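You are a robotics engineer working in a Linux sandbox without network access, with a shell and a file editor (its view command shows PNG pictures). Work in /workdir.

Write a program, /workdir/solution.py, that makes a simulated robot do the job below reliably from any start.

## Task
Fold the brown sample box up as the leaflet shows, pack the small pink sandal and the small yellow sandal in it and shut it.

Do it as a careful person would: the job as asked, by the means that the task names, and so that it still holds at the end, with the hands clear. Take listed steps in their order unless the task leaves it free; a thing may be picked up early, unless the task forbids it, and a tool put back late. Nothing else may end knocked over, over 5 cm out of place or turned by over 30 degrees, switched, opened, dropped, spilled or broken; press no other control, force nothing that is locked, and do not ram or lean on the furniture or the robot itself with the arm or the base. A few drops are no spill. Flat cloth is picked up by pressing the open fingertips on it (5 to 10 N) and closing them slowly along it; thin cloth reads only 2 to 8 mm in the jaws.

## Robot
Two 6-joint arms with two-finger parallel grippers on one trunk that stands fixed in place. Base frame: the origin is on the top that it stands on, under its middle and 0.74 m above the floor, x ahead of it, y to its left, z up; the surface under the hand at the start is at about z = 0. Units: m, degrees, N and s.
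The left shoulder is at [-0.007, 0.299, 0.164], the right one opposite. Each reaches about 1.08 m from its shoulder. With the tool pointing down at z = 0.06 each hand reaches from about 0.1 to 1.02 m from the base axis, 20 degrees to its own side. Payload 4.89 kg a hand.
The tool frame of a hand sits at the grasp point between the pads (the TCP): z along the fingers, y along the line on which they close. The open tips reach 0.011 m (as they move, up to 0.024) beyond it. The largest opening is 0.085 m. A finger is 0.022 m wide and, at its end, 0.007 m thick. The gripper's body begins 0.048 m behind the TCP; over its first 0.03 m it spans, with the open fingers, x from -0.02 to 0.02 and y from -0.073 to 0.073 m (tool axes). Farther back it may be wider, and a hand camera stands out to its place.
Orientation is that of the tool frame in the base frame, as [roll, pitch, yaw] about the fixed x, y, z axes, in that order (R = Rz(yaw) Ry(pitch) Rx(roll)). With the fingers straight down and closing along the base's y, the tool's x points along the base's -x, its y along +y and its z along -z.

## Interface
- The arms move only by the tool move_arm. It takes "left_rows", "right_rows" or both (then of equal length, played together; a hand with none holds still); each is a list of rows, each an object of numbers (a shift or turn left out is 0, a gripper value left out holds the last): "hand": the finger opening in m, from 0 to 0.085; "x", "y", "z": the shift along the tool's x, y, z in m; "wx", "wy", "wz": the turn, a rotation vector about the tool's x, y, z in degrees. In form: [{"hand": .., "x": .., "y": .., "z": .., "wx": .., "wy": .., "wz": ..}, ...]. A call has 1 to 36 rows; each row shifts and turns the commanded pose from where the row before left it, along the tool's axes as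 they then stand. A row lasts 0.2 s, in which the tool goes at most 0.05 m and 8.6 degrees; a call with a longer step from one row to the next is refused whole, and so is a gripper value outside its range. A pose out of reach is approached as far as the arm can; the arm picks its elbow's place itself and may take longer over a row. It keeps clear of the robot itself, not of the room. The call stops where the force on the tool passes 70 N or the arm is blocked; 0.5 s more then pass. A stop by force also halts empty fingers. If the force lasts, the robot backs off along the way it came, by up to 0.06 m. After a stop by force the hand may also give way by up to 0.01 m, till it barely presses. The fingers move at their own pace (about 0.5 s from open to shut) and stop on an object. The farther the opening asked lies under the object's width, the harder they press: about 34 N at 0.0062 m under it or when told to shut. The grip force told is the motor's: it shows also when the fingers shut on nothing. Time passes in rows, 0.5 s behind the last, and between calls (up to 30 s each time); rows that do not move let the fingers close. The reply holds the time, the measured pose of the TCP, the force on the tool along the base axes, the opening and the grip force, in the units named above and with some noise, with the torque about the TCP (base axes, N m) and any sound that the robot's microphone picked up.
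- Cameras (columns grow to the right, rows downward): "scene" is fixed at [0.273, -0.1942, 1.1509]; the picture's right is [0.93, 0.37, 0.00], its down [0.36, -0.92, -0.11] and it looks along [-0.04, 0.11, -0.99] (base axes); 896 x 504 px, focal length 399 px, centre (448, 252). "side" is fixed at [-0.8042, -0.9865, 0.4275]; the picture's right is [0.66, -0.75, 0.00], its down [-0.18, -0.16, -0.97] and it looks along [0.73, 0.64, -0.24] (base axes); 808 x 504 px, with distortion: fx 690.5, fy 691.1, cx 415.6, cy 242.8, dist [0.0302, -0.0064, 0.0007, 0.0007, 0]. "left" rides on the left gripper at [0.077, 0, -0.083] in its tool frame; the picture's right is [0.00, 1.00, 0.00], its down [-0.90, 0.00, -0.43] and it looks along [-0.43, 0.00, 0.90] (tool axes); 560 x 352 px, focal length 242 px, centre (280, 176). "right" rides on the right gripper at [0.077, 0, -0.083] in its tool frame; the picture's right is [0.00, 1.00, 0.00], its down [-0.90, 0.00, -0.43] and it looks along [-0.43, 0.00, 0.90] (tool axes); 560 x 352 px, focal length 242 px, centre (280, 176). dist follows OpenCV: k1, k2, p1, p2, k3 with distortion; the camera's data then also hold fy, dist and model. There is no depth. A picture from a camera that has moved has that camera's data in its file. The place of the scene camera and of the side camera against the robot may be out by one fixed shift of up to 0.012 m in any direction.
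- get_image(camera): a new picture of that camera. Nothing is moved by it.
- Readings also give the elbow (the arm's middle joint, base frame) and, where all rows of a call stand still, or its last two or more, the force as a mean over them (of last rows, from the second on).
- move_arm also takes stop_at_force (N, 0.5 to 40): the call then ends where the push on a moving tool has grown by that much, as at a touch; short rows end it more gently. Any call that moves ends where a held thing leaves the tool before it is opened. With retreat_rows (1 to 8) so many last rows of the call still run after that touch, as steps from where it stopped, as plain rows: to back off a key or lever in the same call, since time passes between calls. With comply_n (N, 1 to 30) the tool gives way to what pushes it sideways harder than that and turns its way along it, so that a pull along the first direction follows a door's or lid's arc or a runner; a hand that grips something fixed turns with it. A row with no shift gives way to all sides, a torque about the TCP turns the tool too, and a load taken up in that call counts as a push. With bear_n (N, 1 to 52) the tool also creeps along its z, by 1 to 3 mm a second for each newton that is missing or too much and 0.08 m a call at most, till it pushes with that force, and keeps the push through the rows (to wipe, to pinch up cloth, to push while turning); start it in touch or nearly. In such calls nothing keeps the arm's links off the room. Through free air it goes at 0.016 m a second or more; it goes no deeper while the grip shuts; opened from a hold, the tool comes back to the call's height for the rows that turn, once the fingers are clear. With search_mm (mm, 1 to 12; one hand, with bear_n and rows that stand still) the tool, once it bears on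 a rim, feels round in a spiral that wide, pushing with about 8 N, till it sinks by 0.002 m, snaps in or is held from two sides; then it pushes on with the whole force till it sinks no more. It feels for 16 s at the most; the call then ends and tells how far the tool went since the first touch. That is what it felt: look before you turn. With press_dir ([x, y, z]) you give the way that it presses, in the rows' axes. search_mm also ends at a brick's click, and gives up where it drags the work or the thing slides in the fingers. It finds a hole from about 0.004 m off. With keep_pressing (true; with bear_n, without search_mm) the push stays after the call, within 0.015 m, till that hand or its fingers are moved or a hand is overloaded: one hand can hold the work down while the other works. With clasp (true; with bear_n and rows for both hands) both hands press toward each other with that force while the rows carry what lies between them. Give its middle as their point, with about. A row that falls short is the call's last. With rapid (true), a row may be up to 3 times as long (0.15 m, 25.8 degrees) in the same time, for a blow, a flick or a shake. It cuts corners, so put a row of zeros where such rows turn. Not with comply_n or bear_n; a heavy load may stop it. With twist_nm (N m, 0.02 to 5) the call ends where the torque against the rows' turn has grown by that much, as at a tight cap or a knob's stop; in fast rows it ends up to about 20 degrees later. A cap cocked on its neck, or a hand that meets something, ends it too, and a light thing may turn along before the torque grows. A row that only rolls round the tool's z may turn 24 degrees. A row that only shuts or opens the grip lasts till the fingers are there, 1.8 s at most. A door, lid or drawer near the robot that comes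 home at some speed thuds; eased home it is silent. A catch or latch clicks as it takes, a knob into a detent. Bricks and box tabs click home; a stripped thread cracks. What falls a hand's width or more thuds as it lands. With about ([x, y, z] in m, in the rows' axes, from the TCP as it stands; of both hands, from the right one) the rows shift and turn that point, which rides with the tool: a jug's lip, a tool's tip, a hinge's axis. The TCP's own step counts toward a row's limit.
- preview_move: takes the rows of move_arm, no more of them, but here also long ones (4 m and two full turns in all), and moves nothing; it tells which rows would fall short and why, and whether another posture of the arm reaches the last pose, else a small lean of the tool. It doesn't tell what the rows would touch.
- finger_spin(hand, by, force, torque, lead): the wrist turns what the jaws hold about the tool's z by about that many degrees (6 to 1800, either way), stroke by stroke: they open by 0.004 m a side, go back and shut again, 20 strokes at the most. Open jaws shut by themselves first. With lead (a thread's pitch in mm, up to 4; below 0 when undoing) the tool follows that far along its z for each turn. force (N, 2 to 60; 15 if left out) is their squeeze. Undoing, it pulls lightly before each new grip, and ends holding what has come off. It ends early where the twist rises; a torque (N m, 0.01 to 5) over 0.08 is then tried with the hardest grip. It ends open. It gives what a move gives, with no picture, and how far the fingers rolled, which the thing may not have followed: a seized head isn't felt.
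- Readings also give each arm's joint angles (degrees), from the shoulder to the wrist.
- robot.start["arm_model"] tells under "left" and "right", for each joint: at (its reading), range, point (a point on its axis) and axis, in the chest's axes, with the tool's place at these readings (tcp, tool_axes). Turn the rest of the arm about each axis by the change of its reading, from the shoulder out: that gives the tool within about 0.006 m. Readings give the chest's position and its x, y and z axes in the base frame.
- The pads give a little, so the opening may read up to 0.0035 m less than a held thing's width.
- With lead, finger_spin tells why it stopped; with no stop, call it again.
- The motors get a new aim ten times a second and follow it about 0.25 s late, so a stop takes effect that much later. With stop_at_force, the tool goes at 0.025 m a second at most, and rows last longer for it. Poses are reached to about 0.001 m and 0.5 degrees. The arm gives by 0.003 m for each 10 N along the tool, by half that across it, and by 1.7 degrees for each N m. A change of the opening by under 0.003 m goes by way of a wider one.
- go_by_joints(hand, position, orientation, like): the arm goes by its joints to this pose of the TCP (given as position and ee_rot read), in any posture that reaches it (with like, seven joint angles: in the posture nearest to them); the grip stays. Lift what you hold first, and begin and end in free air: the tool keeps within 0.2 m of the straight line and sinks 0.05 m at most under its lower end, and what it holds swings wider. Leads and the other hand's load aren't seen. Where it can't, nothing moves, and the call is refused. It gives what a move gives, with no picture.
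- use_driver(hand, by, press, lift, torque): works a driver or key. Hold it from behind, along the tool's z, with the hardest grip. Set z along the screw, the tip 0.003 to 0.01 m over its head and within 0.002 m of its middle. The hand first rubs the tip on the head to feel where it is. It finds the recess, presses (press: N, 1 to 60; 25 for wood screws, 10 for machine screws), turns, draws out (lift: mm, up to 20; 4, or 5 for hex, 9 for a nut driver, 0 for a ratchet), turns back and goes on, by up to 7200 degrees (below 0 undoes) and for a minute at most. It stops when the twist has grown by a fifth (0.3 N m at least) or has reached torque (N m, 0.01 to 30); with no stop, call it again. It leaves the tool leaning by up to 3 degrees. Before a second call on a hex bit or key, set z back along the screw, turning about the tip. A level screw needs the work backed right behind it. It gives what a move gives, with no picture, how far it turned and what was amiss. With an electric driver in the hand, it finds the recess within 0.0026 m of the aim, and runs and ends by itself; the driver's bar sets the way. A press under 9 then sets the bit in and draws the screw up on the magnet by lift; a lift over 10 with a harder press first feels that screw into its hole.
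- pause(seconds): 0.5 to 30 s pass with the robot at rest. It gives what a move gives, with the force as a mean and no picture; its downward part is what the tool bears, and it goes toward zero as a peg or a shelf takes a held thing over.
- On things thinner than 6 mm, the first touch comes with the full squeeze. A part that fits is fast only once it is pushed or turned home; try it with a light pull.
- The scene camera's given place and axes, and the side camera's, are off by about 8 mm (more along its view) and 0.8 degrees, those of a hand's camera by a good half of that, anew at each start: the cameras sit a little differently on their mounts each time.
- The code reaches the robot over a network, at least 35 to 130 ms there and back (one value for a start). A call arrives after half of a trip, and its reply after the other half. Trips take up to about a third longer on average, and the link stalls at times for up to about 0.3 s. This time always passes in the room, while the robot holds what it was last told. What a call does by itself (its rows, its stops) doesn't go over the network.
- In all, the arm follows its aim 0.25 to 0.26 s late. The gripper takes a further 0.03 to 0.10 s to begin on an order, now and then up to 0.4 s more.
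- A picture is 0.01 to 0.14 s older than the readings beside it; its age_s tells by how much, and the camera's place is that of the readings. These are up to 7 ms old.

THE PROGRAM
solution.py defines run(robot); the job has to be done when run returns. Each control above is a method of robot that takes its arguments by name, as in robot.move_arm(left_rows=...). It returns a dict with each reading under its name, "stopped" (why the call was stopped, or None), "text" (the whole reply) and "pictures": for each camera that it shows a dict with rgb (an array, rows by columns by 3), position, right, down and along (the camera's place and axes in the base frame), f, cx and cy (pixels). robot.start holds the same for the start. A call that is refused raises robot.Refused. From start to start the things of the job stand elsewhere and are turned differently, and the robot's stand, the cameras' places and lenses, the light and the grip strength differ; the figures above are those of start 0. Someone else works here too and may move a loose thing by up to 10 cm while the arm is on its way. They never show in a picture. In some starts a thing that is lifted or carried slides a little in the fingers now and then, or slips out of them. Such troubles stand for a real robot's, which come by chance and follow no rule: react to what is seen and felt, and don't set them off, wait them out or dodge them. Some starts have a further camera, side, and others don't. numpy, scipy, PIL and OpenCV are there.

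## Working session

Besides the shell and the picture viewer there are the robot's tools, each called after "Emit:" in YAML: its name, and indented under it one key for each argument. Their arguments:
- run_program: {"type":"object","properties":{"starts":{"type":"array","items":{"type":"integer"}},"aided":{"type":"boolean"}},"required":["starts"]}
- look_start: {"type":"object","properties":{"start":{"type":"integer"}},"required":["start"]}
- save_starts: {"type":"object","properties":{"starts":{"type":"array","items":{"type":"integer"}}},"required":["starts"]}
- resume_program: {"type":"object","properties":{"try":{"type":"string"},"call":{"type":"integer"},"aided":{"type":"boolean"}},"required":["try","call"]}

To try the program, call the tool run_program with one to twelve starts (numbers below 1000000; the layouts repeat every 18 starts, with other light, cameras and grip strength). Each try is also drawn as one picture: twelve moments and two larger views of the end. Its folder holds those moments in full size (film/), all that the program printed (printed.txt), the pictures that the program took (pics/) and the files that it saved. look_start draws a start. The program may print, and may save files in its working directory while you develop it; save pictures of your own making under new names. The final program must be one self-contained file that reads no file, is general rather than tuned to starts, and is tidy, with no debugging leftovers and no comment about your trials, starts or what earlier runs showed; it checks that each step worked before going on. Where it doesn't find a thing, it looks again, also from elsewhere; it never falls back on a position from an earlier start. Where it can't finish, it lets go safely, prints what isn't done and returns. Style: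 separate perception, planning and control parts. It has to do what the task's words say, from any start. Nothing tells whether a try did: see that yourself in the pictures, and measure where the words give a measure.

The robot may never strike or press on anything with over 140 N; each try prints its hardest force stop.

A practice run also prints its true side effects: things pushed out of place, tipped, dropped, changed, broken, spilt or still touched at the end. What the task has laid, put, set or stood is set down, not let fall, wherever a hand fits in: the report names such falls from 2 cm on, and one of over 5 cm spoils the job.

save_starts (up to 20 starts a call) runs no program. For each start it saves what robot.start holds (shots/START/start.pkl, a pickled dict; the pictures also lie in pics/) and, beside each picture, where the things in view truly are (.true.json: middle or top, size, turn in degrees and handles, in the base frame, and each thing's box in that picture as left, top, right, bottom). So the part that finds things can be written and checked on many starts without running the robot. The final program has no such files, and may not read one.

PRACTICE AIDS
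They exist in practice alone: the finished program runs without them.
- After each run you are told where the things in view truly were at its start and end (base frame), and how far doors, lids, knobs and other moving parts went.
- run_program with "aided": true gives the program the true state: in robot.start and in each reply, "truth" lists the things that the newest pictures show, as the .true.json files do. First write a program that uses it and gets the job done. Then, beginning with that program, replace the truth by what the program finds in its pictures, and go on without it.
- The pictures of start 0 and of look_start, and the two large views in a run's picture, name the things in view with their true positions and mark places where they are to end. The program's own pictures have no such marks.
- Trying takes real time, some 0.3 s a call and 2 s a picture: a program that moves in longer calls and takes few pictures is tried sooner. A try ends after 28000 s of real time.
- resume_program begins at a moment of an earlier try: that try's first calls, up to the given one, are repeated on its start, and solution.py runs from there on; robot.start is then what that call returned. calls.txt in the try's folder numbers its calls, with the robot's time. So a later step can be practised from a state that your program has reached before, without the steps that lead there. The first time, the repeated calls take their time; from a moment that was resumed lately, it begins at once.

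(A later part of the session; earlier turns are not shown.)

```bash
cd /workdir; cat src/b_kin.py src/c_plan.py
```

```text
# ----------------------------------------------------------------------------------------------
# Planning: arm kinematics and clearances
# ----------------------------------------------------------------------------------------------

MIRROR = {"right": vec(1, 1, 1), "left": vec(1, -1, 1)}
SHOULDER = vec(0.06, -0.42, 0.164)
JOINT_RANGE = np.array([[-170, 170], [-95, 112], [2, 164], [-66, 273], [-170, 170], [-175, 175]], float)
UPPER_ARM, FOREARM, WRIST_OFFSET, WRIST_LINK, TOOL_LENGTH = 0.425, 0.392, 0.134, 0.1, 0.242
RADII = vec(0.082, 0.06, 0.05, 0.055, 0.038, 0.04, 0.04, 0.04,
            0.042, 0.024, *[0.011, 0.011, 0.018, 0.018, 0.014, 0.014], *[0.006] * 4)
FOREARM_LINK, HAND_LINK, PAD_LINK = 4, 8, 16
POLE = [((0, 0, 0), (0, 0, 0.04), 0.05), ((0.03, 0, 0.085), (-0.1, 0, 0.085), 0.035), ((-0.01, 0, 0.09), (-0.16, 0, 1.0), 0.035)]
FOOTINGS = [(SHOULDER * m * vec(1, 1, 0), SHOULDER * m, 0.095) for m in MIRROR.values()]


def capsules(parts):
    """Parts (end, end, radius) as arrays of ends and of radii."""
    return np.array([part[:2] for part in parts], float), vec(*[part[2] for part in parts])


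def tip_reach(opening):
    """How far the fingertips stand out beyond the grasp point."""
    return np.sqrt(0.0575 ** 2 - (opening / 2 - 0.0057) ** 2) - 0.033


def level(angles):
    return np.stack([np.cos(angles), np.sin(angles), 0 * angles], -1)


def inverse_kinematics(hand, positions, axes):
    """The joint angles for each of the tool poses; not a number where a pose is out of reach."""
    m = MIRROR[hand]
    z, x = axes[..., 2] * m, axes[..., 0] * m
    wrist = positions * m - TOOL_LENGTH * z - SHOULDER
    with np.errstate(invalid="ignore"):
        pan = np.arctan2(wrist[..., 1], wrist[..., 0]) - np.arcsin(WRIST_OFFSET / np.hypot(wrist[..., 0], wrist[..., 1]))
        ahead, aside = level(pan), level(pan + np.pi / 2)
        link = np.cross(z, aside)
        size = np.sqrt(dots(link, link))
        link /= np.where(size < 0.2, np.nan, size)[..., None]
        root = wrist - WRIST_LINK * link
        r, h = dots(root, ahead), root[..., 2]
        elbow = np.arccos((r * r + h * h - UPPER_ARM ** 2 - FOREARM ** 2) / (2 * UPPER_ARM * FOREARM))
        lift = np.arctan2(r, h) - np.arctan2(FOREARM * np.sin(elbow), UPPER_ARM + FOREARM * np.cos(elbow))
        q = np.degrees(np.stack([pan, lift, elbow, lift + elbow - np.arctan2(-link[..., 2], dots(link, ahead)),
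                                 np.arccos(dots(z, aside)), np.arctan2(dots(np.cross(x, link), z), -dots(link, x))], -1))
        q[..., 3] = (q[..., 3] + 66) % 360 - 66
    return q


def forward_kinematics(hand, q):
    """The tool's place and axes, and the two ends of each arm link, for each set of joint angles."""
    m, q = MIRROR[hand], np.radians(q)
    ahead, aside = level(q[..., 0]), level(q[..., 0] + np.pi / 2)
    lift, elbow, bend, tilt, roll = (q[..., i, None] for i in range(1, 6))
    upper = np.sin(lift) * ahead + np.cos(lift) * UP
    fore = np.sin(lift + elbow) * ahead + np.cos(lift + elbow) * UP
    link = np.cos(lift + elbow - bend) * ahead - np.sin(lift + elbow - bend) * UP
    z = np.cos(tilt) * aside + np.sin(tilt) * np.cross(aside, link)
    x = -np.cos(roll) * link - np.sin(roll) * np.cross(z, link)
    shoulder = SHOULDER + 0 * aside
    hub = shoulder + 0.138 * aside
    joint = shoulder + 0.007 * aside + UPPER_ARM * upper
    first = joint + FOREARM * fore
    second = first + (WRIST_OFFSET - 0.007) * aside
    wrist = second + WRIST_LINK * link
    links = np.array([(shoulder - 0.16 * UP, shoulder - 0.01 * UP), (hub - 0.1 * aside, hub + 0.02 * aside),
                      (hub, hub + 0.4 * upper), (joint + 0.02 * aside, joint + 0.14 * aside),
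                      (joint + 0.01 * fore, first), (first - 0.02 * aside, first + 0.12 * aside),
                      (second - 0.01 * link, second + 0.11 * link), (wrist - 0.02 * z, wrist + 0.06 * z)])
    return ((wrist + TOOL_LENGTH * z) * m, np.stack([x * m, np.cross(z * m, x * m), z * m], -1),
            np.moveaxis(links, (0, 1), (-3, -2)) * m)


def hand_links(opening):
    """The gripper's body, camera, knuckles and pads in the tool frame."""
    t, half, o = tip_reach(opening), opening / 2, 0 * opening
    links = [((o, o, o - 0.15), (o, o, o - 0.1)), ((o + 0.08, o - 0.008, o - 0.09), (o + 0.08, o + 0.008, o - 0.09))]
    links += [((o, s * (half + 0.022), t - 0.052), (o, s * (0.052 + opening * 0.12), -0.065 - opening / 4)) for s in (1, -1)]
    links += [((o, s * (half + 0.008), t - 0.05), (o, o + s * 0.013, o - 0.077)) for s in (1, -1)]
    links += [((o, s * (half + 0.012), t - 0.045), (o, s * (half + 0.02), t - 0.052)) for s in (1, -1)]
    links += [((o + x, s * (half + 0.004), t - 0.005), (o + x, s * (half + 0.008), t - 0.04))
              for s in (1, -1) for x in (-0.006, 0.006)]
    return np.moveaxis(np.array(links), (0, 1, 2), (-3, -2, -1))


def capsule_gap(first, second):
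    """The least distance between two sets of capsules, each as (pairs of ends, radii)."""
    a, b = first[0][..., 0, :], second[0][..., 0, :]
    u, v = first[0][..., 1, :] - a, second[0][..., 1, :] - b
    bt, vt = b.swapaxes(-1, -2), v.swapaxes(-1, -2)
    uu, uv, vv = dots(u, u)[..., None] + 1e-12, u @ vt, dots(v, v)[..., None, :] + 1e-12
    uw, vw = dots(u, a)[..., None] - u @ bt, a @ vt - dots(v, b)[..., None, :]
    ww = dots(a, a)[..., None] + dots(b, b)[..., None, :] - 2 * a @ bt
    s = np.clip((uv * vw - vv * uw) / np.maximum(uu * vv - uv * uv, 1e-14), 0, 1)
    t = np.clip((uv * s + vw) / vv, 0, 1)
    s = np.clip((uv * t - uw) / uu, 0, 1)
    apart = np.sqrt(np.abs(ww + s * (s * uu + 2 * uw - 2 * t * uv) + t * (t * vv - 2 * vw)))
    return (apart - first[1][:, None] - second[1]).min((-1, -2))


class Postures:
    """One arm at an array of joint angles, as capsules."""

    def __init__(self, hand, q, openings):
        self.hand, self.reached = hand, ~np.isnan(q).any(-1)
        self.q, self.openings = np.nan_to_num(q), openings + np.zeros(q.shape[:-1])
        self.positions, self.axes, arm = forward_kinematics(hand, self.q)
        gripper = hand_links(self.openings) @ self.axes.swapaxes(-1, -2)[..., None, :, :]
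        self.links = np.concatenate([arm, gripper + self.positions[..., None, None, :]], -3)

    @classmethod
    def along(cls, hand, *paths):
        """The postures at the tool poses of paths that are all of one length."""
        positions, axes, openings = (np.array([[pose[i] for pose in path] for path in paths]) for i in range(3))
        return cls(hand, inverse_kinematics(hand, positions, axes), openings)

    def __getitem__(self, index):
        some = copy.copy(self)
        vars(some).update({name: values[index] for name, values in vars(self).items() if name != "hand"})
        return some

    def part(self, first=0, last=None):
        return self.links[..., first:last, :, :], RADII[first:last]

    def lowest(self, first, last=None):
        return (self.links[..., first:last, :, 2].min(-1) - RADII[first:last]).min(-1)

    def own_margin(self):
        """What is to spare toward the joint limits, the table, the pole and the arm itself."""
        joints = np.minimum(self.q - JOINT_RANGE[:, 0], JOINT_RANGE[:, 1] - self.q).min(-1)
        beyond = self.part(FOREARM_LINK + 1, PAD_LINK)
        return np.where(self.reached, np.min([
            (joints - 3) * 0.003, self.lowest(FOREARM_LINK, HAND_LINK + 2) - 0.01, capsule_gap(self.part(1), capsules(POLE)),
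            capsule_gap(beyond, self.part(0, 1)) - 0.025, capsule_gap(beyond, self.part(1, 3)) - 0.045,
            capsule_gap(self.part(HAND_LINK, PAD_LINK), self.part(FOREARM_LINK, FOREARM_LINK + 1)) - 0.045], 0), -1.0)

    def margin_to(self, other):
        """What is to spare toward the other arm in all of its postures."""
        gaps = []
        for own, others, least in (((0, HAND_LINK), (0, PAD_LINK - 4), 0.042), ((HAND_LINK, PAD_LINK - 4), (0, HAND_LINK), 0.042),
                                   ((HAND_LINK, PAD_LINK - 4), (HAND_LINK, PAD_LINK - 4), 0.025)):
            ends, radii = other.part(*others)
            ends = ends.reshape(-1, 2, 3)
            gaps.append(capsule_gap(self.part(*own), (ends, np.resize(radii, len(ends)))) - least)
        return np.min(gaps, 0)

# ----------------------------------------------------------------------------------------------
# Planning: the room, the box and free paths
# ----------------------------------------------------------------------------------------------

RESTS = {"left": [(vec(0.3, 0.3, 0.3), pointing_down(180), 0.0)],
         "right": [(vec(0.36, -0.42, 0.3), pointing_down(180), 0.0), (vec(-0.235, -0.625, 0.35), pointing_down(35), 0.0)]}


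def panel_edges(box, angles):
    """The two ends of each panel's edges, and which of these edges are raised."""
    corners = [(slab[::2] + slab[1::2]) / 2 @ axes.T + origin for slab, axes, origin in zip(SLABS, *panel_frames(box, angles))]
    ends = np.concatenate([np.stack([ring, np.roll(ring, -1, 0)], 1) for ring in corners])
    return ends, ends[..., 2].mean(1) > 0.011


def sandal_parts(sandal):
    return [(sandal.at(-0.048, 0), sandal.at(0, 0), 0.02), (sandal.at(0.02, 0, 0.003), sandal.at(0.042, 0, 0.003), 0.027)]


class Room:
    """What there is to keep clear of: the things that lie about, the box's raised panels, and what lies beyond the work area."""

    def __init__(self, things=(), walls=(), floor=0.075):
        self.things, self.walls, self.floor = list(things), list(walls), floor

    def margin(self, postures, walls=False):
        ends, radii = postures.part(FOREARM_LINK)
        x, y, z = np.moveaxis(ends, -1, 0)
        beyond = np.maximum((0.7 * z - np.maximum(x - 0.49, -0.72 - y)) / 1.22, z - 0.27)
        margins = [postures.own_margin(), (beyond.min(-1) - radii).min(-1)]
        if self.things:
            margins.append(capsule_gap((ends, radii), capsules(self.things)))
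        if walls and self.walls:
            margins.append(capsule_gap(postures.part(1), capsules(self.walls)))
        return np.min(margins, 0)

    def scores(self, postures, costs, walls=False):
        """The least margin along each path, less its cost; a jump of the wrist counts as a failure."""
        jumps = (np.abs(np.diff(postures.q, axis=-2)) > 120).any((-1, -2))
        return np.where(jumps, -1.0, np.minimum(self.margin(postures, walls).min(-1), 0.03)) - costs

    def crowding(self, boxes, angles):
        """For each of the box's places, how deep its raised edges and its flat ones get into other things."""
        ends, up = panel_edges(Place(0, 0, 0), angles)
        ends = np.array([ends @ box.axes.T + box.origin for box in boxes])[:, :, None]
        raised_gaps = capsule_gap((ends[:, up], vec(0.006)), capsules(self.things + POLE + FOOTINGS))
        flat_gaps = capsule_gap((ends[:, ~up], vec(0.0)), capsules(self.things)) if self.things else np.zeros((len(boxes), 0))
        return -raised_gaps.min(1, initial=0.0), -flat_gaps.min(1, initial=0.0)


def free_path(start, goal, margin):
    """Joint angles from start to goal along which margin(q) doesn't get worse than at the ends."""
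    least = min(0.0, *margin(np.array([start, goal]))) - 0.002

    def reach(a, b):
        shares = steps(0, 1, 2.5 / max(2.5, np.abs(b - a).max()))
        blocked = margin(a + (b - a) * shares[:, None]) < least
        return np.argmax(blocked) / len(shares) if blocked.any() else 1.0

    if reach(start, goal) == 1.0:
        return [start, goal]
    rng = np.random.default_rng(1)
    low = np.maximum(np.minimum(start, goal) - vec(35, 35, 45, 45, 30, 40), JOINT_RANGE[:, 0])
    high = np.minimum(np.maximum(start, goal) + vec(35, 35, 45, 45, 30, 40), JOINT_RANGE[:, 1])
    low[4], high[4] = max(low[4], 20), min(high[4], 160)
    weight = vec(1, 1, 1, 0.5, 0.5, 0.2)
    trees = [([start], [-1]), ([goal], [-1])]

    def grow(tree, target):
        near = int(np.argmin(np.abs((np.array(tree[0]) - target) * weight).sum(1)))
        share = reach(tree[0][near], target)
        if share > 0:
            tree[0].append(tree[0][near] + (target - tree[0][near]) * (share if share == 1.0 else 0.8 * share))
            tree[1].append(near)
        return share

    def branch(tree):
        nodes, i = [], len(tree[0]) - 1
        while i >= 0:
            nodes.append(tree[0][i])
            i = tree[1][i]
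        return nodes

    for count in range(400):
        first, second = trees[count % 2], trees[1 - count % 2]
        if grow(first, rng.uniform(low, high)) > 0 and grow(second, first[0][-1]) == 1.0:
            path = branch(trees[0])[::-1] + branch(trees[1])[1:]
            for _ in range(40):
                if len(path) < 3:
                    break
                i = int(rng.integers(len(path) - 2))
                j = int(rng.integers(i + 1, len(path) - 1))
                a = path[i] + (path[i + 1] - path[i]) * rng.uniform() ** 2
                b = path[j + 1] + (path[j] - path[j + 1]) * rng.uniform() ** 2
                if reach(path[i], path[j + 1]) == 1.0:
                    path = path[:i + 1] + path[j + 1:]
                elif reach(a, b) == 1.0:
                    path = path[:i + 1] + [a, b] + path[j + 1:]
            return path
    return None


def plan_travel(room, hand, start, goal, other, load=0.0):
    """Tool poses that lead through free air from start to goal, or None; load tells how far a held thing stands out."""
    opening, other = max(start[2], goal[2]), Postures.along(OTHER[hand], [other])
    ends = Postures.along(hand, [(*end[:2], opening) for end in (start, goal)])
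    lowest = min(room.floor + load / 2, ends.lowest(HAND_LINK).min())

    def margin(q):
        postures = Postures(hand, q, opening)
        margins = [room.margin(postures, True), postures.margin_to(other), postures.lowest(HAND_LINK) - lowest]
        if load:
            held = np.repeat(postures.positions[:, None, None], 2, 2)
            margins.append(capsule_gap((held, vec(load)), capsules(POLE + FOOTINGS + room.walls)))
        return np.min(margins, 0)

    if not ends.reached.all() or ends.margin_to(other)[0, 1] < -0.006:
        return None
    corners = free_path(*ends.q[0], margin)
    if corners is None:
        return None
    path, last = [], start
    joints = np.array([a + (b - a) * share for a, b in zip(corners, corners[1:])
                       for share in steps(0, 1, 1 / max(1.0, np.abs(b - a).max()))])
    dense = [(position, axes, goal[2]) for position, axes in zip(*forward_kinematics(hand, joints)[:2])]
    for here, ahead in zip(dense, dense[1:]):
        if np.linalg.norm(ahead[0] - last[0]) > 0.047 or np.trace(last[1].T @ ahead[1]) < 1 + 2 * cosd(8.2):
            path.append(here)
            last = here
    return path + [goal]


def free_rests(room, hand):
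    return [pose for pose in RESTS[hand] if room.margin(Postures.along(hand, [pose]), True).min() > 0]


def plan_legs(room, aims, goals, load=0.0):
    """The travels (hand, path) that bring both hands to their goals; one may first have to make way."""
    orders = [[(hand, goals[hand]), (OTHER[hand], goals[OTHER[hand]])] for hand in HANDS[::-1]]
    orders += [[(hand, rest), (OTHER[hand], goals[OTHER[hand]]), (hand, goals[hand])]
               for hand in HANDS for rest in free_rests(room, hand)]
    for order in orders:
        now, legs = dict(aims), []
        for hand, goal in order:
            if not alike(now[hand], goal):
                legs.append((hand, plan_travel(room, hand, now[hand], goal, now[OTHER[hand]], load)))
                now[hand] = goal
                if legs[-1][1] is None:
                    break
        else:
            return legs
    return None


def alike(first, second):
    return np.linalg.norm(first[0] - second[0]) < 0.012 and np.trace(first[1].T @ second[1]) > 1 + 2 * cosd(5)


def tip_pose(tip, axes, opening=0.0):
    """The tool pose that has the middle between the fingertips at tip."""
    return tip - tip_reach(opening) * axes[:, 2], axes, opening


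def opened(pose, opening):
    return pose[0], pose[1], opening


def backed(pose, distance):
    return pose[0] - distance * pose[1][:, 2], pose[1], pose[2]


def raised(pose, height):
    return pose[0] + height * UP, pose[1], pose[2]


LEANING = [(lean, pointing_down(yaw, lean, toward)) for lean in (0, 17, 34)
           for toward in (range(0, 360, 45) if lean else (0,)) for yaw in range(0, 360, 45)]
TIPS, HOVER = vec(0.011, 0.007, 0), 0.08
HOPELESS, FAIR, AMPLE = -0.005, 0.004, 0.016


def touching(spot, normal, axes):
    """The pose in which the closed fingertips touch a surface at the spot."""
    return tip_pose(spot + axes @ (TIPS * np.clip(20 * normal @ axes, -1, 1)), axes)


def pins(spots, cost=0.0):
    """The ways (cost, pose) to press the fingertips down on one of the spots."""
    return [(cost + lean * 1e-4, touching(spot, UP, axes)) for spot in spots for lean, axes in LEANING]


def usable_holds(room, hand, holds):
    """Those of the holds that the hand can take: their numbers, postures (on the card and over it) and scores."""
    costs, poses = zip(*holds)
    postures = Postures.along(hand, *[(pose, backed(pose, HOVER), raised(pose, 0.012)) for pose in poses])
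    scores = np.minimum(room.scores(postures[:, :1], vec(*costs)), room.scores(postures[:, 1:], vec(*costs), True))
    kept = np.flatnonzero(scores > HOPELESS)
    return kept, postures[kept, 0], postures[kept, 1], scores[kept]


def plan_pair(room, options, shunned=()):
    """The best of the options (cost, path, holds, detail): one hand follows the path while the other takes a hold.

    Returns its score, and the working hand with the numbers of the option and of the hold."""
    options, best, usable = list(options), (HOPELESS, None), {}
    postures = {hand: Postures.along(hand, *[option[1] for option in options]) for hand in HANDS}
    ranked = sorted(((own - 0.01 * ((hand, i) in shunned), hand, i) for hand in HANDS
                     for i, own in enumerate(room.scores(postures[hand], vec(*[option[0] for option in options])))), reverse=True)
    for own, hand, i in ranked:
        if own <= best[0] or best[0] >= AMPLE:
            break
        holds = options[i][2]
        if (hand, id(holds)) not in usable:
            usable[hand, id(holds)] = usable_holds(room, OTHER[hand], holds)
        numbers, pressing, hovering, margins = usable[hand, id(holds)]
        if len(numbers):
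            margins = np.min([margins, pressing.margin_to(postures[hand][i]), hovering.margin_to(postures[hand][i, :1])], 0)
            if margins.max() > best[0]:
                best = (min(own, margins.max()), (hand, i, numbers[np.argmax(margins)]))
    return best


def plan_alone(room, options, stands, walls=False):
    """The best of the options (cost, path) for one hand; stands tells, for each hand that may work, where the other may stand.

    Returns its score, and the working hand with the option's number and the other hand's pose."""
    options, best = list(options), (HOPELESS, None)
    for hand, others in stands.items():
        postures = Postures.along(hand, *[path for _, path in options])
        costs = vec(*[cost for cost, _ in options])
        own = room.scores(postures, costs, walls)
        kept = np.flatnonzero(own > best[0])
        for rank, other in enumerate(others if len(kept) else ()):
            apart = postures[kept].margin_to(Postures.along(OTHER[hand], [other])).min(-1)
            margins = np.minimum(own[kept], apart + 0.01 - costs[kept]) - 0.003 * rank - (apart < 0)
            if margins.max() > best[0]:
                best = (margins.max(), (hand, kept[np.argmax(margins)], other))
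    return best
```

```bash
cd /workdir; cat src/d_view.py src/e_fold.py src/f_pack.py
```

```text
# ----------------------------------------------------------------------------------------------
# Planning: looks and moves of the whole box
# ----------------------------------------------------------------------------------------------

HAND_CAMERA, SIGHT = vec(0.077, 0, -0.083), unit(vec(-0.22, 0, 0.97))
SIDE_PLACE, FRONT_PLACE, FLAP_PLACE = Place(0.2, -0.135, 28), Place(0.16, -0.13, -4), Place(0.16, -0.19, 45)
WING_PLACE, LID_PLACE = Place(0.155, -0.195, 65), Place(0.19, -0.13, 37)
WORK_PLACES = (SIDE_PLACE, FRONT_PLACE, FLAP_PLACE, WING_PLACE, LID_PLACE)


def viewpoints(target, distance, yaw):
    """Tool poses from which the hand's camera sees the target above the fingers, with the camera side near that yaw."""
    for aside in (0, 45, -45, 90, -90, 135, -135, 180):
        for lean, toward in ((0, 0), *((20, toward) for toward in range(0, 360, 45))):
            axes = pointing_down(yaw + aside, lean, toward)
            yield abs(aside) * 1e-4 + lean * 2e-4, [(target - axes @ (distance * SIGHT + HAND_CAMERA), axes, 0.0)]


def places_round(place, reach, turns):
    """Places round the given one, the nearest first."""
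    shifts = [(x, y, swing) for x in np.linspace(-reach, reach, 9) for y in np.linspace(-reach, reach, 9) for swing in turns]
    shifts.sort(key=lambda shift: math.hypot(shift[0], shift[1], 0.003 * shift[2]))
    return [Place(place.origin[0] + x, place.origin[1] + y, place.angle + swing) for x, y, swing in shifts]


def plan_route(room, box, goal, angles):
    """The box's places on its way to the goal, bent aside where that keeps it off other things."""
    swing, shift = wrap(goal.angle - box.angle), goal.origin - box.origin
    shares, routes = steps(0, 1, 1 / max(1, abs(swing) / 7, np.linalg.norm(shift) / 0.02)), []
    for bend in grid_over((-0.05, -0.05), (5, 5), 0.025).reshape(-1, 3):
        route = [Place(*(box.origin + share * shift + sind(180 * share) * bend)[:2], box.angle + share * swing) for share in shares]
        high, low = room.crowding(route, angles)
        routes.append((np.mean(20 * high + low) + 0.3 * np.linalg.norm(bend), route))
    return min(routes, key=lambda costed: costed[0])[1]


def drag_paths(box, goal):
    """Closed fingertips slide the flat blank."""
    for u, v in ((0, 0), (0.04, 0), (0, 0.04), (0.04, 0.04)):
        for yaw in range(0, 360, 45):
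            start, end = (tip_pose(place.at(u, v, CARD), pointing_down(yaw)) for place in (box, goal))
            yield math.hypot(u, v) * 0.2, [raised(start, HOVER), start, end]


def carry_paths(box, route, sides):
    """The box is slid along the route by a side wall."""
    for side in sides:
        for along in (0.0, 0.03, -0.03):
            for camera in (1, -1):
                crease = side_crease(box, side)
                held = crease.grasp(90, along, camera, 0.0)
                start = (held[0] + 0.016 * crease.out, held[1], 0.07)
                yield abs(along) * 0.05, [backed(start, 0.06), start, (*held[:2], 0.035), held] + [
                    side_crease(stage, side).grasp(90, along, camera, 0.0) for stage in route]


# ----------------------------------------------------------------------------------------------
# Planning: the folds
# ----------------------------------------------------------------------------------------------

SIDE_FOLD, EAR_FOLD, WING_FOLD, FLAP_FOLD = 174, 165, 178, 120
EAR_GRIP, GUIDE_V, FLAP_REST, TUCK_GAP = (0.053, 0.034), 0.0745, 62, 23.5
FINGER, LEDGE, RAKE = 0.0065, (0.0145, 0.009), -4


class Crease:
    """A crease that lies on the table, with the panel that hangs on it."""

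    def __init__(self, middle, out, reach):
        self.middle, self.out, self.reach = middle + CARD / 2 * UP, out, reach
        self.along = cross(UP, out)

    def ray(self, angle):
        return cosd(angle) * self.out + sind(angle) * UP

    def point(self, angle, radius, along=0.0):
        return self.middle + along * self.along + radius * self.ray(angle)

    def grasp(self, angle, along, camera, opening, radius=0.05):
        return self.point(angle, radius, along), frame(-self.ray(angle), camera * self.along), opening


def side_crease(box, side):
    return Crease(box.at(side * HALF_U, 0), side * box.u, WALL + 0.0005)


def behind(angle):
    """Where upright closed fingertips stand from the spot that they touch on a panel at that angle."""
    share = np.interp(angle, (115, 150), (1, 0))
    return FINGER + share * (LEDGE[0] - FINGER), -share * LEDGE[1]


class Stroke:
    """Closed fingertips on a flat panel: they push on its edge while it rises, then on its back."""

    def __init__(self, crease, along, yaw, lean):
        self.crease, self.along, self.lean = crease, along, lean
        self.axes = pointing_down(azimuth(crease.out) + yaw)
        self.start = self.at(crease.reach + FINGER + 0.009, 0.006, RAKE)

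    def at(self, out, up, lean=0.0, along=None):
        """The fingertips that far out from the crease and over the table."""
        crease = self.crease
        tip = crease.point(0, out, self.along if along is None else along) + (up - CARD / 2) * UP
        return tip_pose(tip, turn(crease.along, lean) @ self.axes)

    def prise(self, radius, depth):
        """The arc on which friction takes the edge along."""
        return [self.at(radius * cosd(angle) + FINGER, radius * sind(angle) - depth, RAKE)
                for angle in (3, 7, 13, 20, 28, 36, 44, 52, 60, 68)]

    def pose(self, angle):
        reach = self.crease.reach
        if angle <= 90:
            return self.at(reach * cosd(angle) + LEDGE[0] - 0.002, max(0.002, reach * sind(angle) - 0.019))
        out, up = behind(angle)
        return self.at((reach - 0.008) * cosd(angle) + out - 0.002, (reach - 0.008) * sind(angle) + up,
                       self.lean * np.interp(angle, (90, 135), (0, 1)),
                       np.interp(angle, (90, 150), (self.along, np.clip(self.along, -0.055, 0.055))))

    def arc(self, first, last, size):
        return [self.pose(angle) for angle in steps(first, last, size)]


def strokes(crease, places, last):
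    """The ways to fold a flat panel over; places tells, for each place along its edge, the ways to pin the card."""
    for along, holds in places.items():
        for lean in (0, 25):
            for yaw in (90, -90):
                stroke = Stroke(crease, along, yaw, lean)
                yield lean * 2e-4, [raised(stroke.start, 0.085), stroke.start] + stroke.arc(45, last, 45), holds, stroke


def side_strokes(box, side, last):
    crease = side_crease(box, side)
    return strokes(crease, {along: pins([crease.point(0, -depth, along) + CARD / 2 * UP for depth in (0.12, 0.15, 0.18)])
                            for along in (0.0, -0.04, 0.04, -0.07, 0.07)}, last)


def wing_strokes(box, side, last):
    holds = pins([box.at(-side * u, v, CARD) for u in (0.02, 0.06) for v in (-0.175, -0.23, -0.28)])
    holds += pins([box.at(-side * u, -0.12, CARD) for u in (-0.02, 0.02)], 0.004)
    return strokes(Crease(box.at(side * WING_U, -0.2425), side * box.u, WING), dict.fromkeys((0.0, 0.025, -0.025), holds), last)


def flap_strokes(box, last):
    holds = pins([box.at(u, v, CARD) for u in (0.0, 0.05, -0.05) for v in (-0.165, -0.195)])
    return strokes(Crease(box.at(0, FLAP_V), -box.v, FLAP), dict.fromkeys((0.0, 0.03, -0.03, 0.055, -0.055), holds), last)


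def ear_twists(box, side, end, first):
    """An ear is grasped from above and turned round its upright crease."""
    corner, out = box.at(side * HALF_U, end * EAR_V, EAR_GRIP[1]), side * box.u
    holds = pins([box.at(u, v, CARD) for u, v in ((0, 0.18), (0.08, 0.19), (-0.08, 0.19), (-side * 0.04, -end * 0.03),
                                                  (0, -0.18), (0.08, -0.22), (0.12, -0.25), (0.07, -0.335))])
    for lean in (0, 15, -15):
        for camera in (1, -1):
            path = []
            for angle in (first, *steps(first, EAR_FOLD, 20)):
                ray = cosd(angle) * end * box.v - sind(angle) * out
                axes = frame(-cosd(lean) * UP - sind(lean) * ray, camera * ray)
                path.append(tip_pose(corner + (EAR_GRIP[0] - 0.01 * sind(lean)) * ray, axes))
            yield abs(lean) * 2e-4, [backed(opened(path[0], 0.035), 0.06), *path[::2], path[-1]], holds, path


def front_rolls(box):
    """The inner wall is raised and pushed on till the front wall stands; then the jaws roll it in."""
    crease = Crease(box.at(0, INNER_V - 0.002), box.v, WALL)
    holds = pins([box.at(u, v, CARD) for u in (0.0, 0.035, -0.035) for v in (-0.03, -0.05)])
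    for along in (0.0, 0.02, -0.02):
        for yaw in (90, -90):
            stroke = Stroke(crease, along, yaw, 0)
            rise, roll = [], []
            for front, hook, radius in ((0, 100, 0.036), (20, 92, 0.034), (45, 85, 0.033), (70, 80, 0.033),
                                        (88, 80, 0.035), (90, 86, 0.04)):
                fold = Crease(box.at(0, HALF_V), box.v, 0).point(front, INNER_V - 0.002 - HALF_V, along)
                tip = fold + radius * crease.ray(front + hook) + CARD / 2 * crease.ray(front + hook - 90)
                out, up = behind(front + hook)
                rise.append(tip_pose(tip + out * box.v + up * UP, stroke.axes))
            for inner, outer, z in ((0.052, 0.08, 0.068), (0.052, 0.115, 0.068), (0.052, 0.115, 0.054),
                                    (0.052, 0.09, 0.05), (0.056, 0.088, 0.04), (0.063, 0.088, 0.03),
                                    (0.072, 0.088, 0.025)):
                roll.append(tip_pose(box.at(0, (inner + outer) / 2, z) + along * crease.along, stroke.axes, outer - inner))
            path = [raised(stroke.start, 0.085), stroke.start, rise[2], rise[-1], roll[2], roll[-1]]
            yield abs(along) * 0.1, path, holds, (stroke, rise, roll)


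def rim_presses(box):
    """Closed fingertips on the rolled front wall's top."""
    for u in (0.05, -0.05, 0.065, -0.065, 0.08, -0.08):
        for lean in (0, 15, 30):
            for yaw in (0, 90, 180, 270):
                axes = pointing_down(box.angle + yaw, lean, box.angle + (0 if u > 0 else 180))
                heel = (0.011 if yaw % 180 == 0 else FINGER) * sind(lean)
                pose = tip_pose(box.at(u, EAR_V - 0.003, RIM + heel), axes)
                yield lean * 1e-4 + abs(u) * 0.03, [raised(pose, 0.03), pose]


def lid_point(box, swing, along, far):
    """A point of the lid, far from its crease, when it has swung that much; the back wall goes first."""
    crease = Crease(box.at(0, -HALF_V), -box.v, 0)
    hinge = crease.point(min(90, 0.97 * swing), -LID_V - HALF_V, along)
    return hinge + far * crease.ray(swing), crease


def lid_sweep(box, first, last):
    """The room that the lid, its wings and its flap pass through, as capsules."""
    lines = []
    for swing in (first, *steps(first, last, 12)):
        corner, crease = lid_point(box, swing, 0, LID)
        middle, front = (lid_point(box, swing, 0, far)[0] for far in (0.06, 0.136))
        inward = WING * crease.ray(swing + 90)
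        lines += [(point - half * box.u, point + half * box.u) for point, half in
                  ((corner, 0.09), (corner + FLAP * crease.ray(swing + FLAP_REST), 0.078), (middle, 0.09))]
        lines += [(middle + inward + side * WING_U * box.u, front + inward + side * WING_U * box.u) for side in (1, -1)]
    return [(*line, 0.004) for line in lines]


def lid_lifts(box):
    """The lid is taken by a wing and stood up with the back wall, so that both stay ajar."""
    holds = pins([box.at(u, v, CARD) for u in (0.0, 0.05, -0.05) for v in (0.0, 0.035)])
    for side in (1, -1):
        for first, last in ((55, 140), (55, 125), (70, 135), (90, 135)):
            for camera in (1, -1):
                path = []
                for swing in (0, *steps(0, 90, 7.5)):
                    point, crease = lid_point(box, swing, side * WING_U, 0.1)
                    lean = first + (last - first) * swing / 90
                    path.append((point + 0.033 * crease.ray(swing + 90), frame(-crease.ray(lean), camera * crease.ray(lean + 90)), 0.0))
                yield (90 - last + first) * 1e-4 + (camera < 0) * 0.004, [backed(opened(path[0], 0.04), 0.06), *path[::4]], holds, path


def straddle(box, along, axes, gap):
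    """Open jaws with one fingertip behind the back wall and the other on the lid, which gapes that much."""
    forward = axes[:, 1] * np.sign(axes[:, 1] @ box.v)
    reach = 0.085 * forward @ box.v
    front = box.at(along, reach - HALF_V - CARD / 2, RIM + (reach - CARD / 2) * sind(gap) / cosd(gap))
    return tip_pose(front - 0.0425 * forward, axes, 0.085)


def lid_pushes(box):
    """The fingers get behind the lid that is ajar and push it over, till they straddle its crease."""
    holds = pins([box.at(u, EAR_V, RIM) for u in (0.095, -0.095)])
    for along in (0.0, 0.025, -0.025, 0.05, -0.05):
        for first in (0, 15):
            for last in (35, 30):
                for camera in (1, -1):
                    path = []
                    for swing in (18, *steps(18, 135, 6.5)):
                        back = np.interp(swing, (40, 120), (first, last))
                        axes = turn(box.u, back) @ frame(-UP, camera * box.u)
                        corner, crease = lid_point(box, swing, along, LID)
                        if swing < 90 - back:
                            path.append(touching(corner + 0.03 * axes[:, 2] - 0.008 * box.v, crease.ray(-back), axes))
                        else:
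                            spot = corner - np.interp(swing, (105, 135), (0.03, 0.05)) * crease.ray(swing)
                            path.append(touching(spot + 0.004 * crease.ray(swing - 90), crease.ray(swing - 90), axes))
                    path.insert(0, (path[0][0] - 0.025 * box.v, *path[0][1:]))
                    forward = turn(box.u, last) @ box.v
                    for opening in (0.02, 0.04, 0.06, 0.085):
                        position, _, before = path[-1]
                        path.append(tip_pose(position + tip_reach(before) * axes[:, 2] - (opening - before) / 2 * forward, axes, opening))
                    tuck = straddle(box, along, axes, TUCK_GAP)
                    path += [(tuck[0] - 0.008 * box.v + 0.012 * UP, *tuck[1:]), (tuck[0] - 0.005 * box.v, *tuck[1:]), tuck]
                    yield ((35 - last) * 8e-4 + abs(along) * 0.05, [backed(path[0], 0.1), *path[::4], straddle(box, along, axes, 0)],
                           holds, (path, along))


def flap_shoves(box, along):
    """The fingers' narrow side pushes the flap's edge in over the front wall."""
    for aside in (0, 15, -15):
        for camera in (1, -1):
            start, middle, end = (
                tip_pose(box.at(along, v + TIPS[0], RIM + 0.004 + TIPS[1] * abs(sind(aside))),
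                         turn(box.v, aside) @ turn(box.u, -forward) @ frame(-UP, camera * box.v))
                for v, forward in ((0.125, 0), (0.092, 0), (GUIDE_V, 10)))
            yield abs(aside) * 1e-4 + (camera < 0) * 0.1, [raised(start, 0.05), start, middle, end]

# ----------------------------------------------------------------------------------------------
# Planning: the sandals
# ----------------------------------------------------------------------------------------------

BALL, SANDAL_REACH = 0.022, 0.09
GRIPS = [(flip, lean, tilt) for flip in (0, 180) for lean in (0, 17, -17, 34, -34, 50, -50) for tilt in (0, 9, -9, 18, -18)]


def sandal_grasp(sandal, grip, opening, ground=0.0):
    """The jaws across the straps, their tips just over the ground; the wrist leans along the sandal and tilts across it."""
    flip, lean, tilt = grip
    axes = turn(sandal.v, lean) @ turn(sandal.u, tilt) @ pointing_down(sandal.angle + flip)
    height = ground + 0.003 + 0.011 * abs(sind(lean)) + 0.033 * abs(sind(tilt))
    return sandal.at(BALL, 0, height) - tip_reach(0.052) * axes[:, 2], axes, opening


def grip_cost(grip):
    return abs(grip[1]) * 2e-4 + abs(grip[2]) * 7e-4


def sandal_path(sandal, grip, opening, ground=0.0):
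    grasp = sandal_grasp(sandal, grip, opening, ground)
    return [raised(grasp, 0.125), grasp]


def plan_transfer(room, sandal, goals, grips, stands):
    """The best way to take a sandal to one of the goals (cost, place, ground): score, and hand, grip, goal and the other hand's pose."""
    best = (HOPELESS - 0.03, None)
    for hand, others in stands.items():
        postures = Postures.along(hand, *[sandal_path(sandal, grip, 0.072) for grip in grips])
        margins = room.scores(postures, 0.0, True)
        ranked = sorted(((min(margin, 0.008) - grip_cost(grip), i) for i, (margin, grip) in enumerate(zip(margins, grips))
                         if margin > HOPELESS), reverse=True)
        for own, i in ranked[:8]:
            if own > best[0]:
                clear = [other for other in others if postures[i].margin_to(Postures.along(OTHER[hand], [other])).min() > 0]
                score, choice = plan_alone(room, [(cost, sandal_path(place, grips[i], 0.06, ground)) for cost, place, ground in goals],
                                           {hand: clear}, True)
                if choice and own + min(0.0, score - 0.008) > best[0]:
                    best = (own + min(0.0, score - 0.008), (hand, grips[i], goals[choice[1]], choice[2]))
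    return best


def room_beside(sandal, boxes):
    """The gap between a sandal and the blank, over the box's places."""
    points = np.array([sandal.at(u, v) for u, v in SOLE[::2]])
    return min(off_blank(box, points).min() for box in boxes)


def parking_goals(room, boxes):
    """Free places that are out of the box's way and that an upright hand reaches."""
    places = [Place(x, y, angle) for x in np.arange(0.045, 0.4, 0.015) for y in np.arange(0.0, 0.28, 0.015) for angle in range(0, 360, 30)]
    ends = np.array([capsules(sandal_parts(place))[0] for place in places])
    gaps = capsule_gap((ends, vec(0.022, 0.034)), capsules(room.things + POLE + FOOTINGS))
    spare = [(min(gap, room_beside(place, boxes) - 0.02, 0.02), place) for gap, place in zip(gaps, places) if gap > 0]
    spare = [(gap, place) for gap, place in spare if gap > 0]
    if not spare:
        return []
    reach = np.max([room.scores(Postures.along("left", *[sandal_path(place, (flip, 0, 0), 0.072) for _, place in spare]), 0.0)
                    for flip in (0, 180)], 0)
    goals = [(0.004 - 0.2 * gap + 0.3 * np.clip(0.008 - margin, 0, 0.015), place, 0.0) for (gap, place), margin in zip(spare, reach)]
    return [min(alike_goals, key=lambda goal: goal[0]) for angle in range(0, 360, 30) for half in (True, False)
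            if (alike_goals := [goal for goal in goals if goal[1].angle == wrap(angle) and (goal[1].origin[0] < 0.16) == half])]


def packing_goals(box, others):
    """The places side by side in the box that no other sandal takes."""
    goals = [(0.0, Place(*box.at(u, -0.002)[:2], box.angle + swing), CARD) for u in (-0.033, 0.033) for swing in (90, -90)]
    return [goal for goal in goals if not any(goal[1].near(other, 0.05, 181) for other in others)]


def lies_in(box, sandal):
    u, v, _ = box.local(np.array([sandal.at(u, v) for u, v in SOLE])).T
    return (np.abs(u) < HALF_U).all() and (np.abs(v + 0.002) < HALF_V - 0.002).all()
```

```bash
cd /workdir; cat src/i_ctrl.py; cat src/z_dev.py
```

```text
# ----------------------------------------------------------------------------------------------
# Control: the arms
# ----------------------------------------------------------------------------------------------

class Arms:
    """Moves the hands along tool poses (position, axes, opening) and keeps track of their aims."""

    def __init__(self, robot):
        self.robot, self.reading = robot, robot.start
        self.aim = {hand: (*self.pose(hand), min(0.085, max(0.0, self.width(hand)))) for hand in HANDS}

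    def pose(self, hand):
        return (vec(*self.reading[hand + "_position"]),
                Rotation.from_euler("xyz", self.reading[hand + "_ee_rot"], degrees=True).as_matrix())

    def force(self, hand):
        return vec(*self.reading[hand + "_contact_force"])

    def width(self, hand):
        return self.reading[hand + "_gripper_width"]

    def astray(self, hand, way):
        slack = 0.006 + 0.0005 * np.linalg.norm(self.force(hand)) + 0.02 * way
        return np.linalg.norm(self.pose(hand)[0] - self.aim[hand][0]) > slack

    @staticmethod
    def between(start, path, step, swing):
        """The path cut into rows."""
        rows = []
        for pose in path:
            twist = Rotation.from_matrix(start[1].T @ pose[1]).as_rotvec()
            count = max(1, math.ceil(np.linalg.norm(pose[0] - start[0]) / step - 1e-9),
                        math.ceil(math.degrees(np.linalg.norm(twist)) / swing - 1e-9))
            rows += [(start[0] + (pose[0] - start[0]) * i / count,
                      start[1] @ Rotation.from_rotvec(twist * i / count).as_matrix(), pose[2])
                     for i in range(1, count + 1)]
            start = pose
        return rows

    def send(self, hand, poses, **options):
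        rows, (position, axes, opening) = [], self.aim[hand]
        for pose in poses:
            change = (*(axes.T @ (pose[0] - position)), *Rotation.from_matrix(axes.T @ pose[1]).as_rotvec(degrees=True))
            rows.append(dict(zip(("x", "y", "z", "wx", "wy", "wz"), map(float, change))))
            if abs(pose[2] - opening) > 1e-6:
                rows[-1]["hand"] = float(pose[2])
            position, axes, opening = pose
        self.reading = self.robot.move_arm(**{hand + "_rows": rows}, **options)
        way = np.linalg.norm(poses[-1][0] - self.aim[hand][0])
        self.aim[hand] = poses[-1]
        stopped = self.reading["stopped"]
        done = len(poses)
        if stopped:
            row = re.search(r"row (\d+)", stopped)
            done = min(done, int(row.group(1))) if row else done
        if stopped or self.astray(hand, way):
            self.aim[hand] = (*self.pose(hand), poses[done - 1][2])
            stopped = stopped or "fell short"
        return stopped, done

    def move(self, hand, *path, step=0.04, swing=7.5, settle=0, **options):
        """Follows the path; returns why it ended early, or None. A card's edge that leaves the pads is no stop."""
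        rows = self.between(self.aim[hand], path, step, swing)
        rows += [rows[-1]] * settle
        for _ in range(len(rows) // 36 + 12):
            stopped, done = self.send(hand, rows[:36], **options)
            if stopped and "held thing" not in stopped:
                return stopped
            rows = self.between(self.aim[hand], rows[done - 1:], step, swing) if stopped else rows[done:]
            if not rows:
                return None
        return "stopped again and again"

    def must(self, hand, *path, **options):
        stopped = self.move(hand, *path, **options)
        if stopped:
            raise Failed(f"the {hand} hand was stopped ({stopped})")

    def push(self, hand, direction, force, shifts):
        """Pushes that way with a steady force while the hand makes the shifts; returns why it was stopped, or None."""
        position, axes, opening = self.aim[hand]
        self.send(hand, [(position + shift, axes, opening) for shift in shifts],
                  bear_n=force, press_dir=[float(part) for part in direction @ axes])
        self.aim[hand] = (*self.pose(hand), opening)
        return self.reading["stopped"]

    def settle(self, hand, pose):
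        """Goes to a pose in free air and takes the place it reads there as its aim."""
        self.must(hand, pose, settle=2)
        self.aim[hand] = (*self.pose(hand), pose[2])

    def grip(self, hand, opening, settle=2):
        self.move(hand, (*self.aim[hand][:2], opening), settle=settle)
        return self.width(hand)

    def reach(self, room, goals, load=0.0):
        """Brings the hands through free air to their goals."""
        legs = plan_legs(room, self.aim, {**self.aim, **goals}, load)
        if legs is None:
            raise Failed("no free path for the hands")
        for hand, path in legs:
            self.must(hand, *path, step=0.048, swing=8.3, settle=1)
            self.aim[hand] = (*self.pose(hand), path[-1][2])

    def stands(self, room, hands=HANDS):
        """For each of the hands, where the other one may stand meanwhile."""
        return {hand: [self.aim[OTHER[hand]], *free_rests(room, OTHER[hand])] for hand in hands}

    def bear_down(self, hand, pose, force):
        depth = force / 4500
        for _ in range(4):
            self.must(hand, raised(pose, -depth), step=0.005)
            if self.force(hand)[2] > force - 4:
                return
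            depth += (force - self.force(hand)[2]) / 2800
        raise Failed("the card isn't felt under the fingertips")

    def pin(self, hand, pose, force):
        self.must(hand, backed(raised(pose, 0.004), 0.04), raised(pose, 0.004))
        self.bear_down(hand, pose, force)

    def unpin(self, hand, pose):
        self.must(hand, raised(pose, 0.002), raised(pose, 0.012), backed(raised(pose, 0.012), HOVER - 0.012))

    def let_go(self):
        """Lets go of the card and takes the hands up."""
        for hand in sorted(HANDS, key=lambda hand: -self.pose(hand)[0][2]):
            self.aim[hand] = (*self.pose(hand), self.aim[hand][2])
            if self.width(hand) > self.aim[hand][2] + 0.0015:
                self.grip(hand, min(0.085, self.width(hand) + 0.015))
            if self.aim[hand][0][2] < 0.13:
                self.move(hand, raised(self.aim[hand], 0.01), raised(self.aim[hand], 0.14 - self.aim[hand][0][2]))



import time, pickle, json, sys, base64, traceback
np.set_printoptions(suppress=True,linewidth=200)
_AIM=open('aims.txt','w'); _LOG=open('log.txt','w')
def log(*a): _print(*a,file=_LOG,flush=True)
_print=print
def print(*a): log('PRINT',*a); _print(*a)
SHORT={'front':'fw','top':'wt','inner':'iw','back':'bw','lid':'lid','flap':'lf'}
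for _s,_n in ((1,'l'),(-1,'r')): SHORT.update({('side',_s):_n+'s',('wing',_s):_n+'lw',('ear',_s,1):_n+'fe',('ear',_s,-1):_n+'be'})
class Spy:
    def __init__(s,robot):
        s.job=None; s.r=robot; s.start=robot.start; s.n=0; s.T={}; s.take(robot.start); s.Refused=robot.Refused; s.t=0; s.last=''
    def mark(s):
        j=s.job; d={k:v for k,v in vars(j).items() if k not in('robot','arms') and not callable(v)}
        P=lambda p:p and (*map(float,p.origin[:2]),float(p.angle))
        d['box']=P(j.box); d['sandals']={c:P(p) for c,p in j.sandals.items()}; d['aim']=j.arms.aim
        _print(json.dumps([s.n,base64.b64encode(pickle.dumps(d)).decode()]),file=_AIM,flush=True)
    def take(s,rep):
        if 'truth' in rep: s.T.update({t['name'].replace('brown sample box','').strip() or 'box':t for t in rep['truth']})
        s.t=rep.get('time',getattr(s,'t',0))
    def __getattr__(s,k):
        def f(**kw):
            rep=getattr(s.r,k)(**kw)
            if k!='preview_move': s.n+=1
            s.take(rep)
            if k=='move_arm':
                who=[fr for fr in traceback.extract_stack() if fr.name not in('f','send','move','must','grip','settle','push','bear_down')][-1]
                nt=[l[:170] for l in rep['text'].split('\n') if l and not re.match(r'(time|left_|right_|chest|left joints|right joints)',l) and 'stops so far' not in l]
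                h=[h for h in HANDS if h+'_rows' in kw][0]; B=s.job.box or Place(0,0,0); A=angles(s); old=set(s.last.split()); s.last=A; x=s.T.get('box')
                log(' #%d'%s.n,who.name,h[0],len(kw[h+'_rows']),(B.local(np.array(rep[h+'_position']))*1000).round().astype(int),'F',(np.array(rep[h+'_contact_force'])@B.axes).round().astype(int),'w%.1f'%(rep[h+'_gripper_width']*1000),
                    x and (B.local(np.array(x['centre']))[:2]*1000).round().astype(int),x and round(wrap(x['yaw']+180-B.angle)),x and x['tilt'] or '',' '.join(a for a in A.split() if a not in old),*nt)
            return rep
        return f
def true_angles(spy): return {(''.join(w[0] for w in k.split()) if ' ' in k else k):v['now'] for k,v in spy.T.items() if 'now' in v}
def angles(spy): return ' '.join('%s=%.0f'%(k,v) for k,v in sorted(true_angles(spy).items()) if abs(v)>0.7)
def true_box(spy):
    T=spy.T; b=T['box']; az=b['yaw']+180; B=Place(*b['centre'][:2],az); d=[]
    for k,t in T.items():
        if k in('lid flap','inner wall','lid') and 'pivot' in t and t['pivot'][2]<0.006:
            l=B.local(np.array(t['pivot'])); d.append((l[1],l[0]))
    if d:
        d=np.array(d); az-=math.degrees((d[:,0]*d[:,1]).sum()/(d[:,0]**2).sum())
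    return Place(*b['centre'][:2],az)
def true_sandal(spy,c):
    t=spy.T.get('small %s sandal'%c); return t and Place(*t['centre'][:2],t['yaw'])
fmt=lambda p:p and '(%.0f,%.0f,%.1f)'%(*p.origin[:2]*1000,p.angle)
dif=lambda a,b:a and b and '[%.1f %.1f %.1f]'%(*b.local(a.origin)[:2]*1000,wrap(a.angle-b.angle))
def begin(robot):
    spy=Spy(robot); job=spy.job=Job(spy); G=globals()
    if RESUME:
        spy.n=RESUME[0]; d=pickle.loads(base64.b64decode(RESUME[1])); job.arms.aim=d.pop('aim'); vars(job).update(d)
        job.box=job.box and Place(*job.box); job.sandals={c:Place(*p) for c,p in job.sandals.items()}
    def wrapf(name,after):
        old=G[name]
        def new(*a,**k):
            t=time.time(); r=old(*a,**k); after(r,time.time()-t,*a); return r
        G[name]=new
    def seen(f,t,*a):
        A=true_angles(spy)
        log('FIT #%d t%.0f'%(spy.n,spy.t),fmt(f.box),'box' in spy.T and dif(f.box,true_box(spy)),f.agreed,f.denied,(f.spread[:3]*(1000,1000,1)).round(1),'' if f.sound else 'UNSOUND',
            ' '.join('%s=%.0f/%.0f'%(SHORT[c],v,A.get(SHORT[c],999)) for c,v in f.angles.items() if abs(v)>2 or abs(A.get(SHORT[c],0))>2).replace('/999',''),'%.1fs'%t)
    wrapf('track_box',seen)
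    wrapf('plan_pair',lambda r,t,*a:log('pair',round(r[0],3),r[1] and (r[1][0],int(r[1][1]),int(r[1][2])),'%.1fs'%t))
    wrapf('plan_transfer',lambda r,t,*a:log('transfer',round(r[0],3),r[1] and (r[1][:2],fmt(r[1][2][1])),'%.1fs'%t))
    wrapf('plan_legs',lambda r,t,*a:(t>2 or r is None) and log('legs',r and [h for h,p in r],'%.1fs'%t))
    def ss(r,t,views,c,low,high):
        T=true_sandal(spy,c)
        if high[0]-low[0]<0.2 or (r and T and not r.near(T,0.012,10)): log('sandal',c,fmt(r),dif(r,T),T and (spy.T['small %s sandal'%c]['centre'][2],spy.T['small %s sandal'%c]['tilt']))
    wrapf('search_sandal',ss)
    old=job.persist
    def persist(what,done,action,*a):
        def act():
            log('STEP',what,'#%d t%.0f'%(spy.n,spy.t),time.strftime('%X'),fmt(job.box),'box' in spy.T and dif(job.box,true_box(spy))); spy.mark(); action()
        old(what,done,act,*a)
    job.persist=persist
    return spy,job
def run(robot):
    spy,job=begin(robot)
    try: main(spy,job)
    except Exception as e: log('EXC',repr(e)[:300],[(f.name,f.lineno) for f in traceback.extract_tb(e.__traceback__)])
    spy.mark(); log('END #%d t%.0f'%(spy.n,spy.t),time.strftime('%X'),angles(spy))
```

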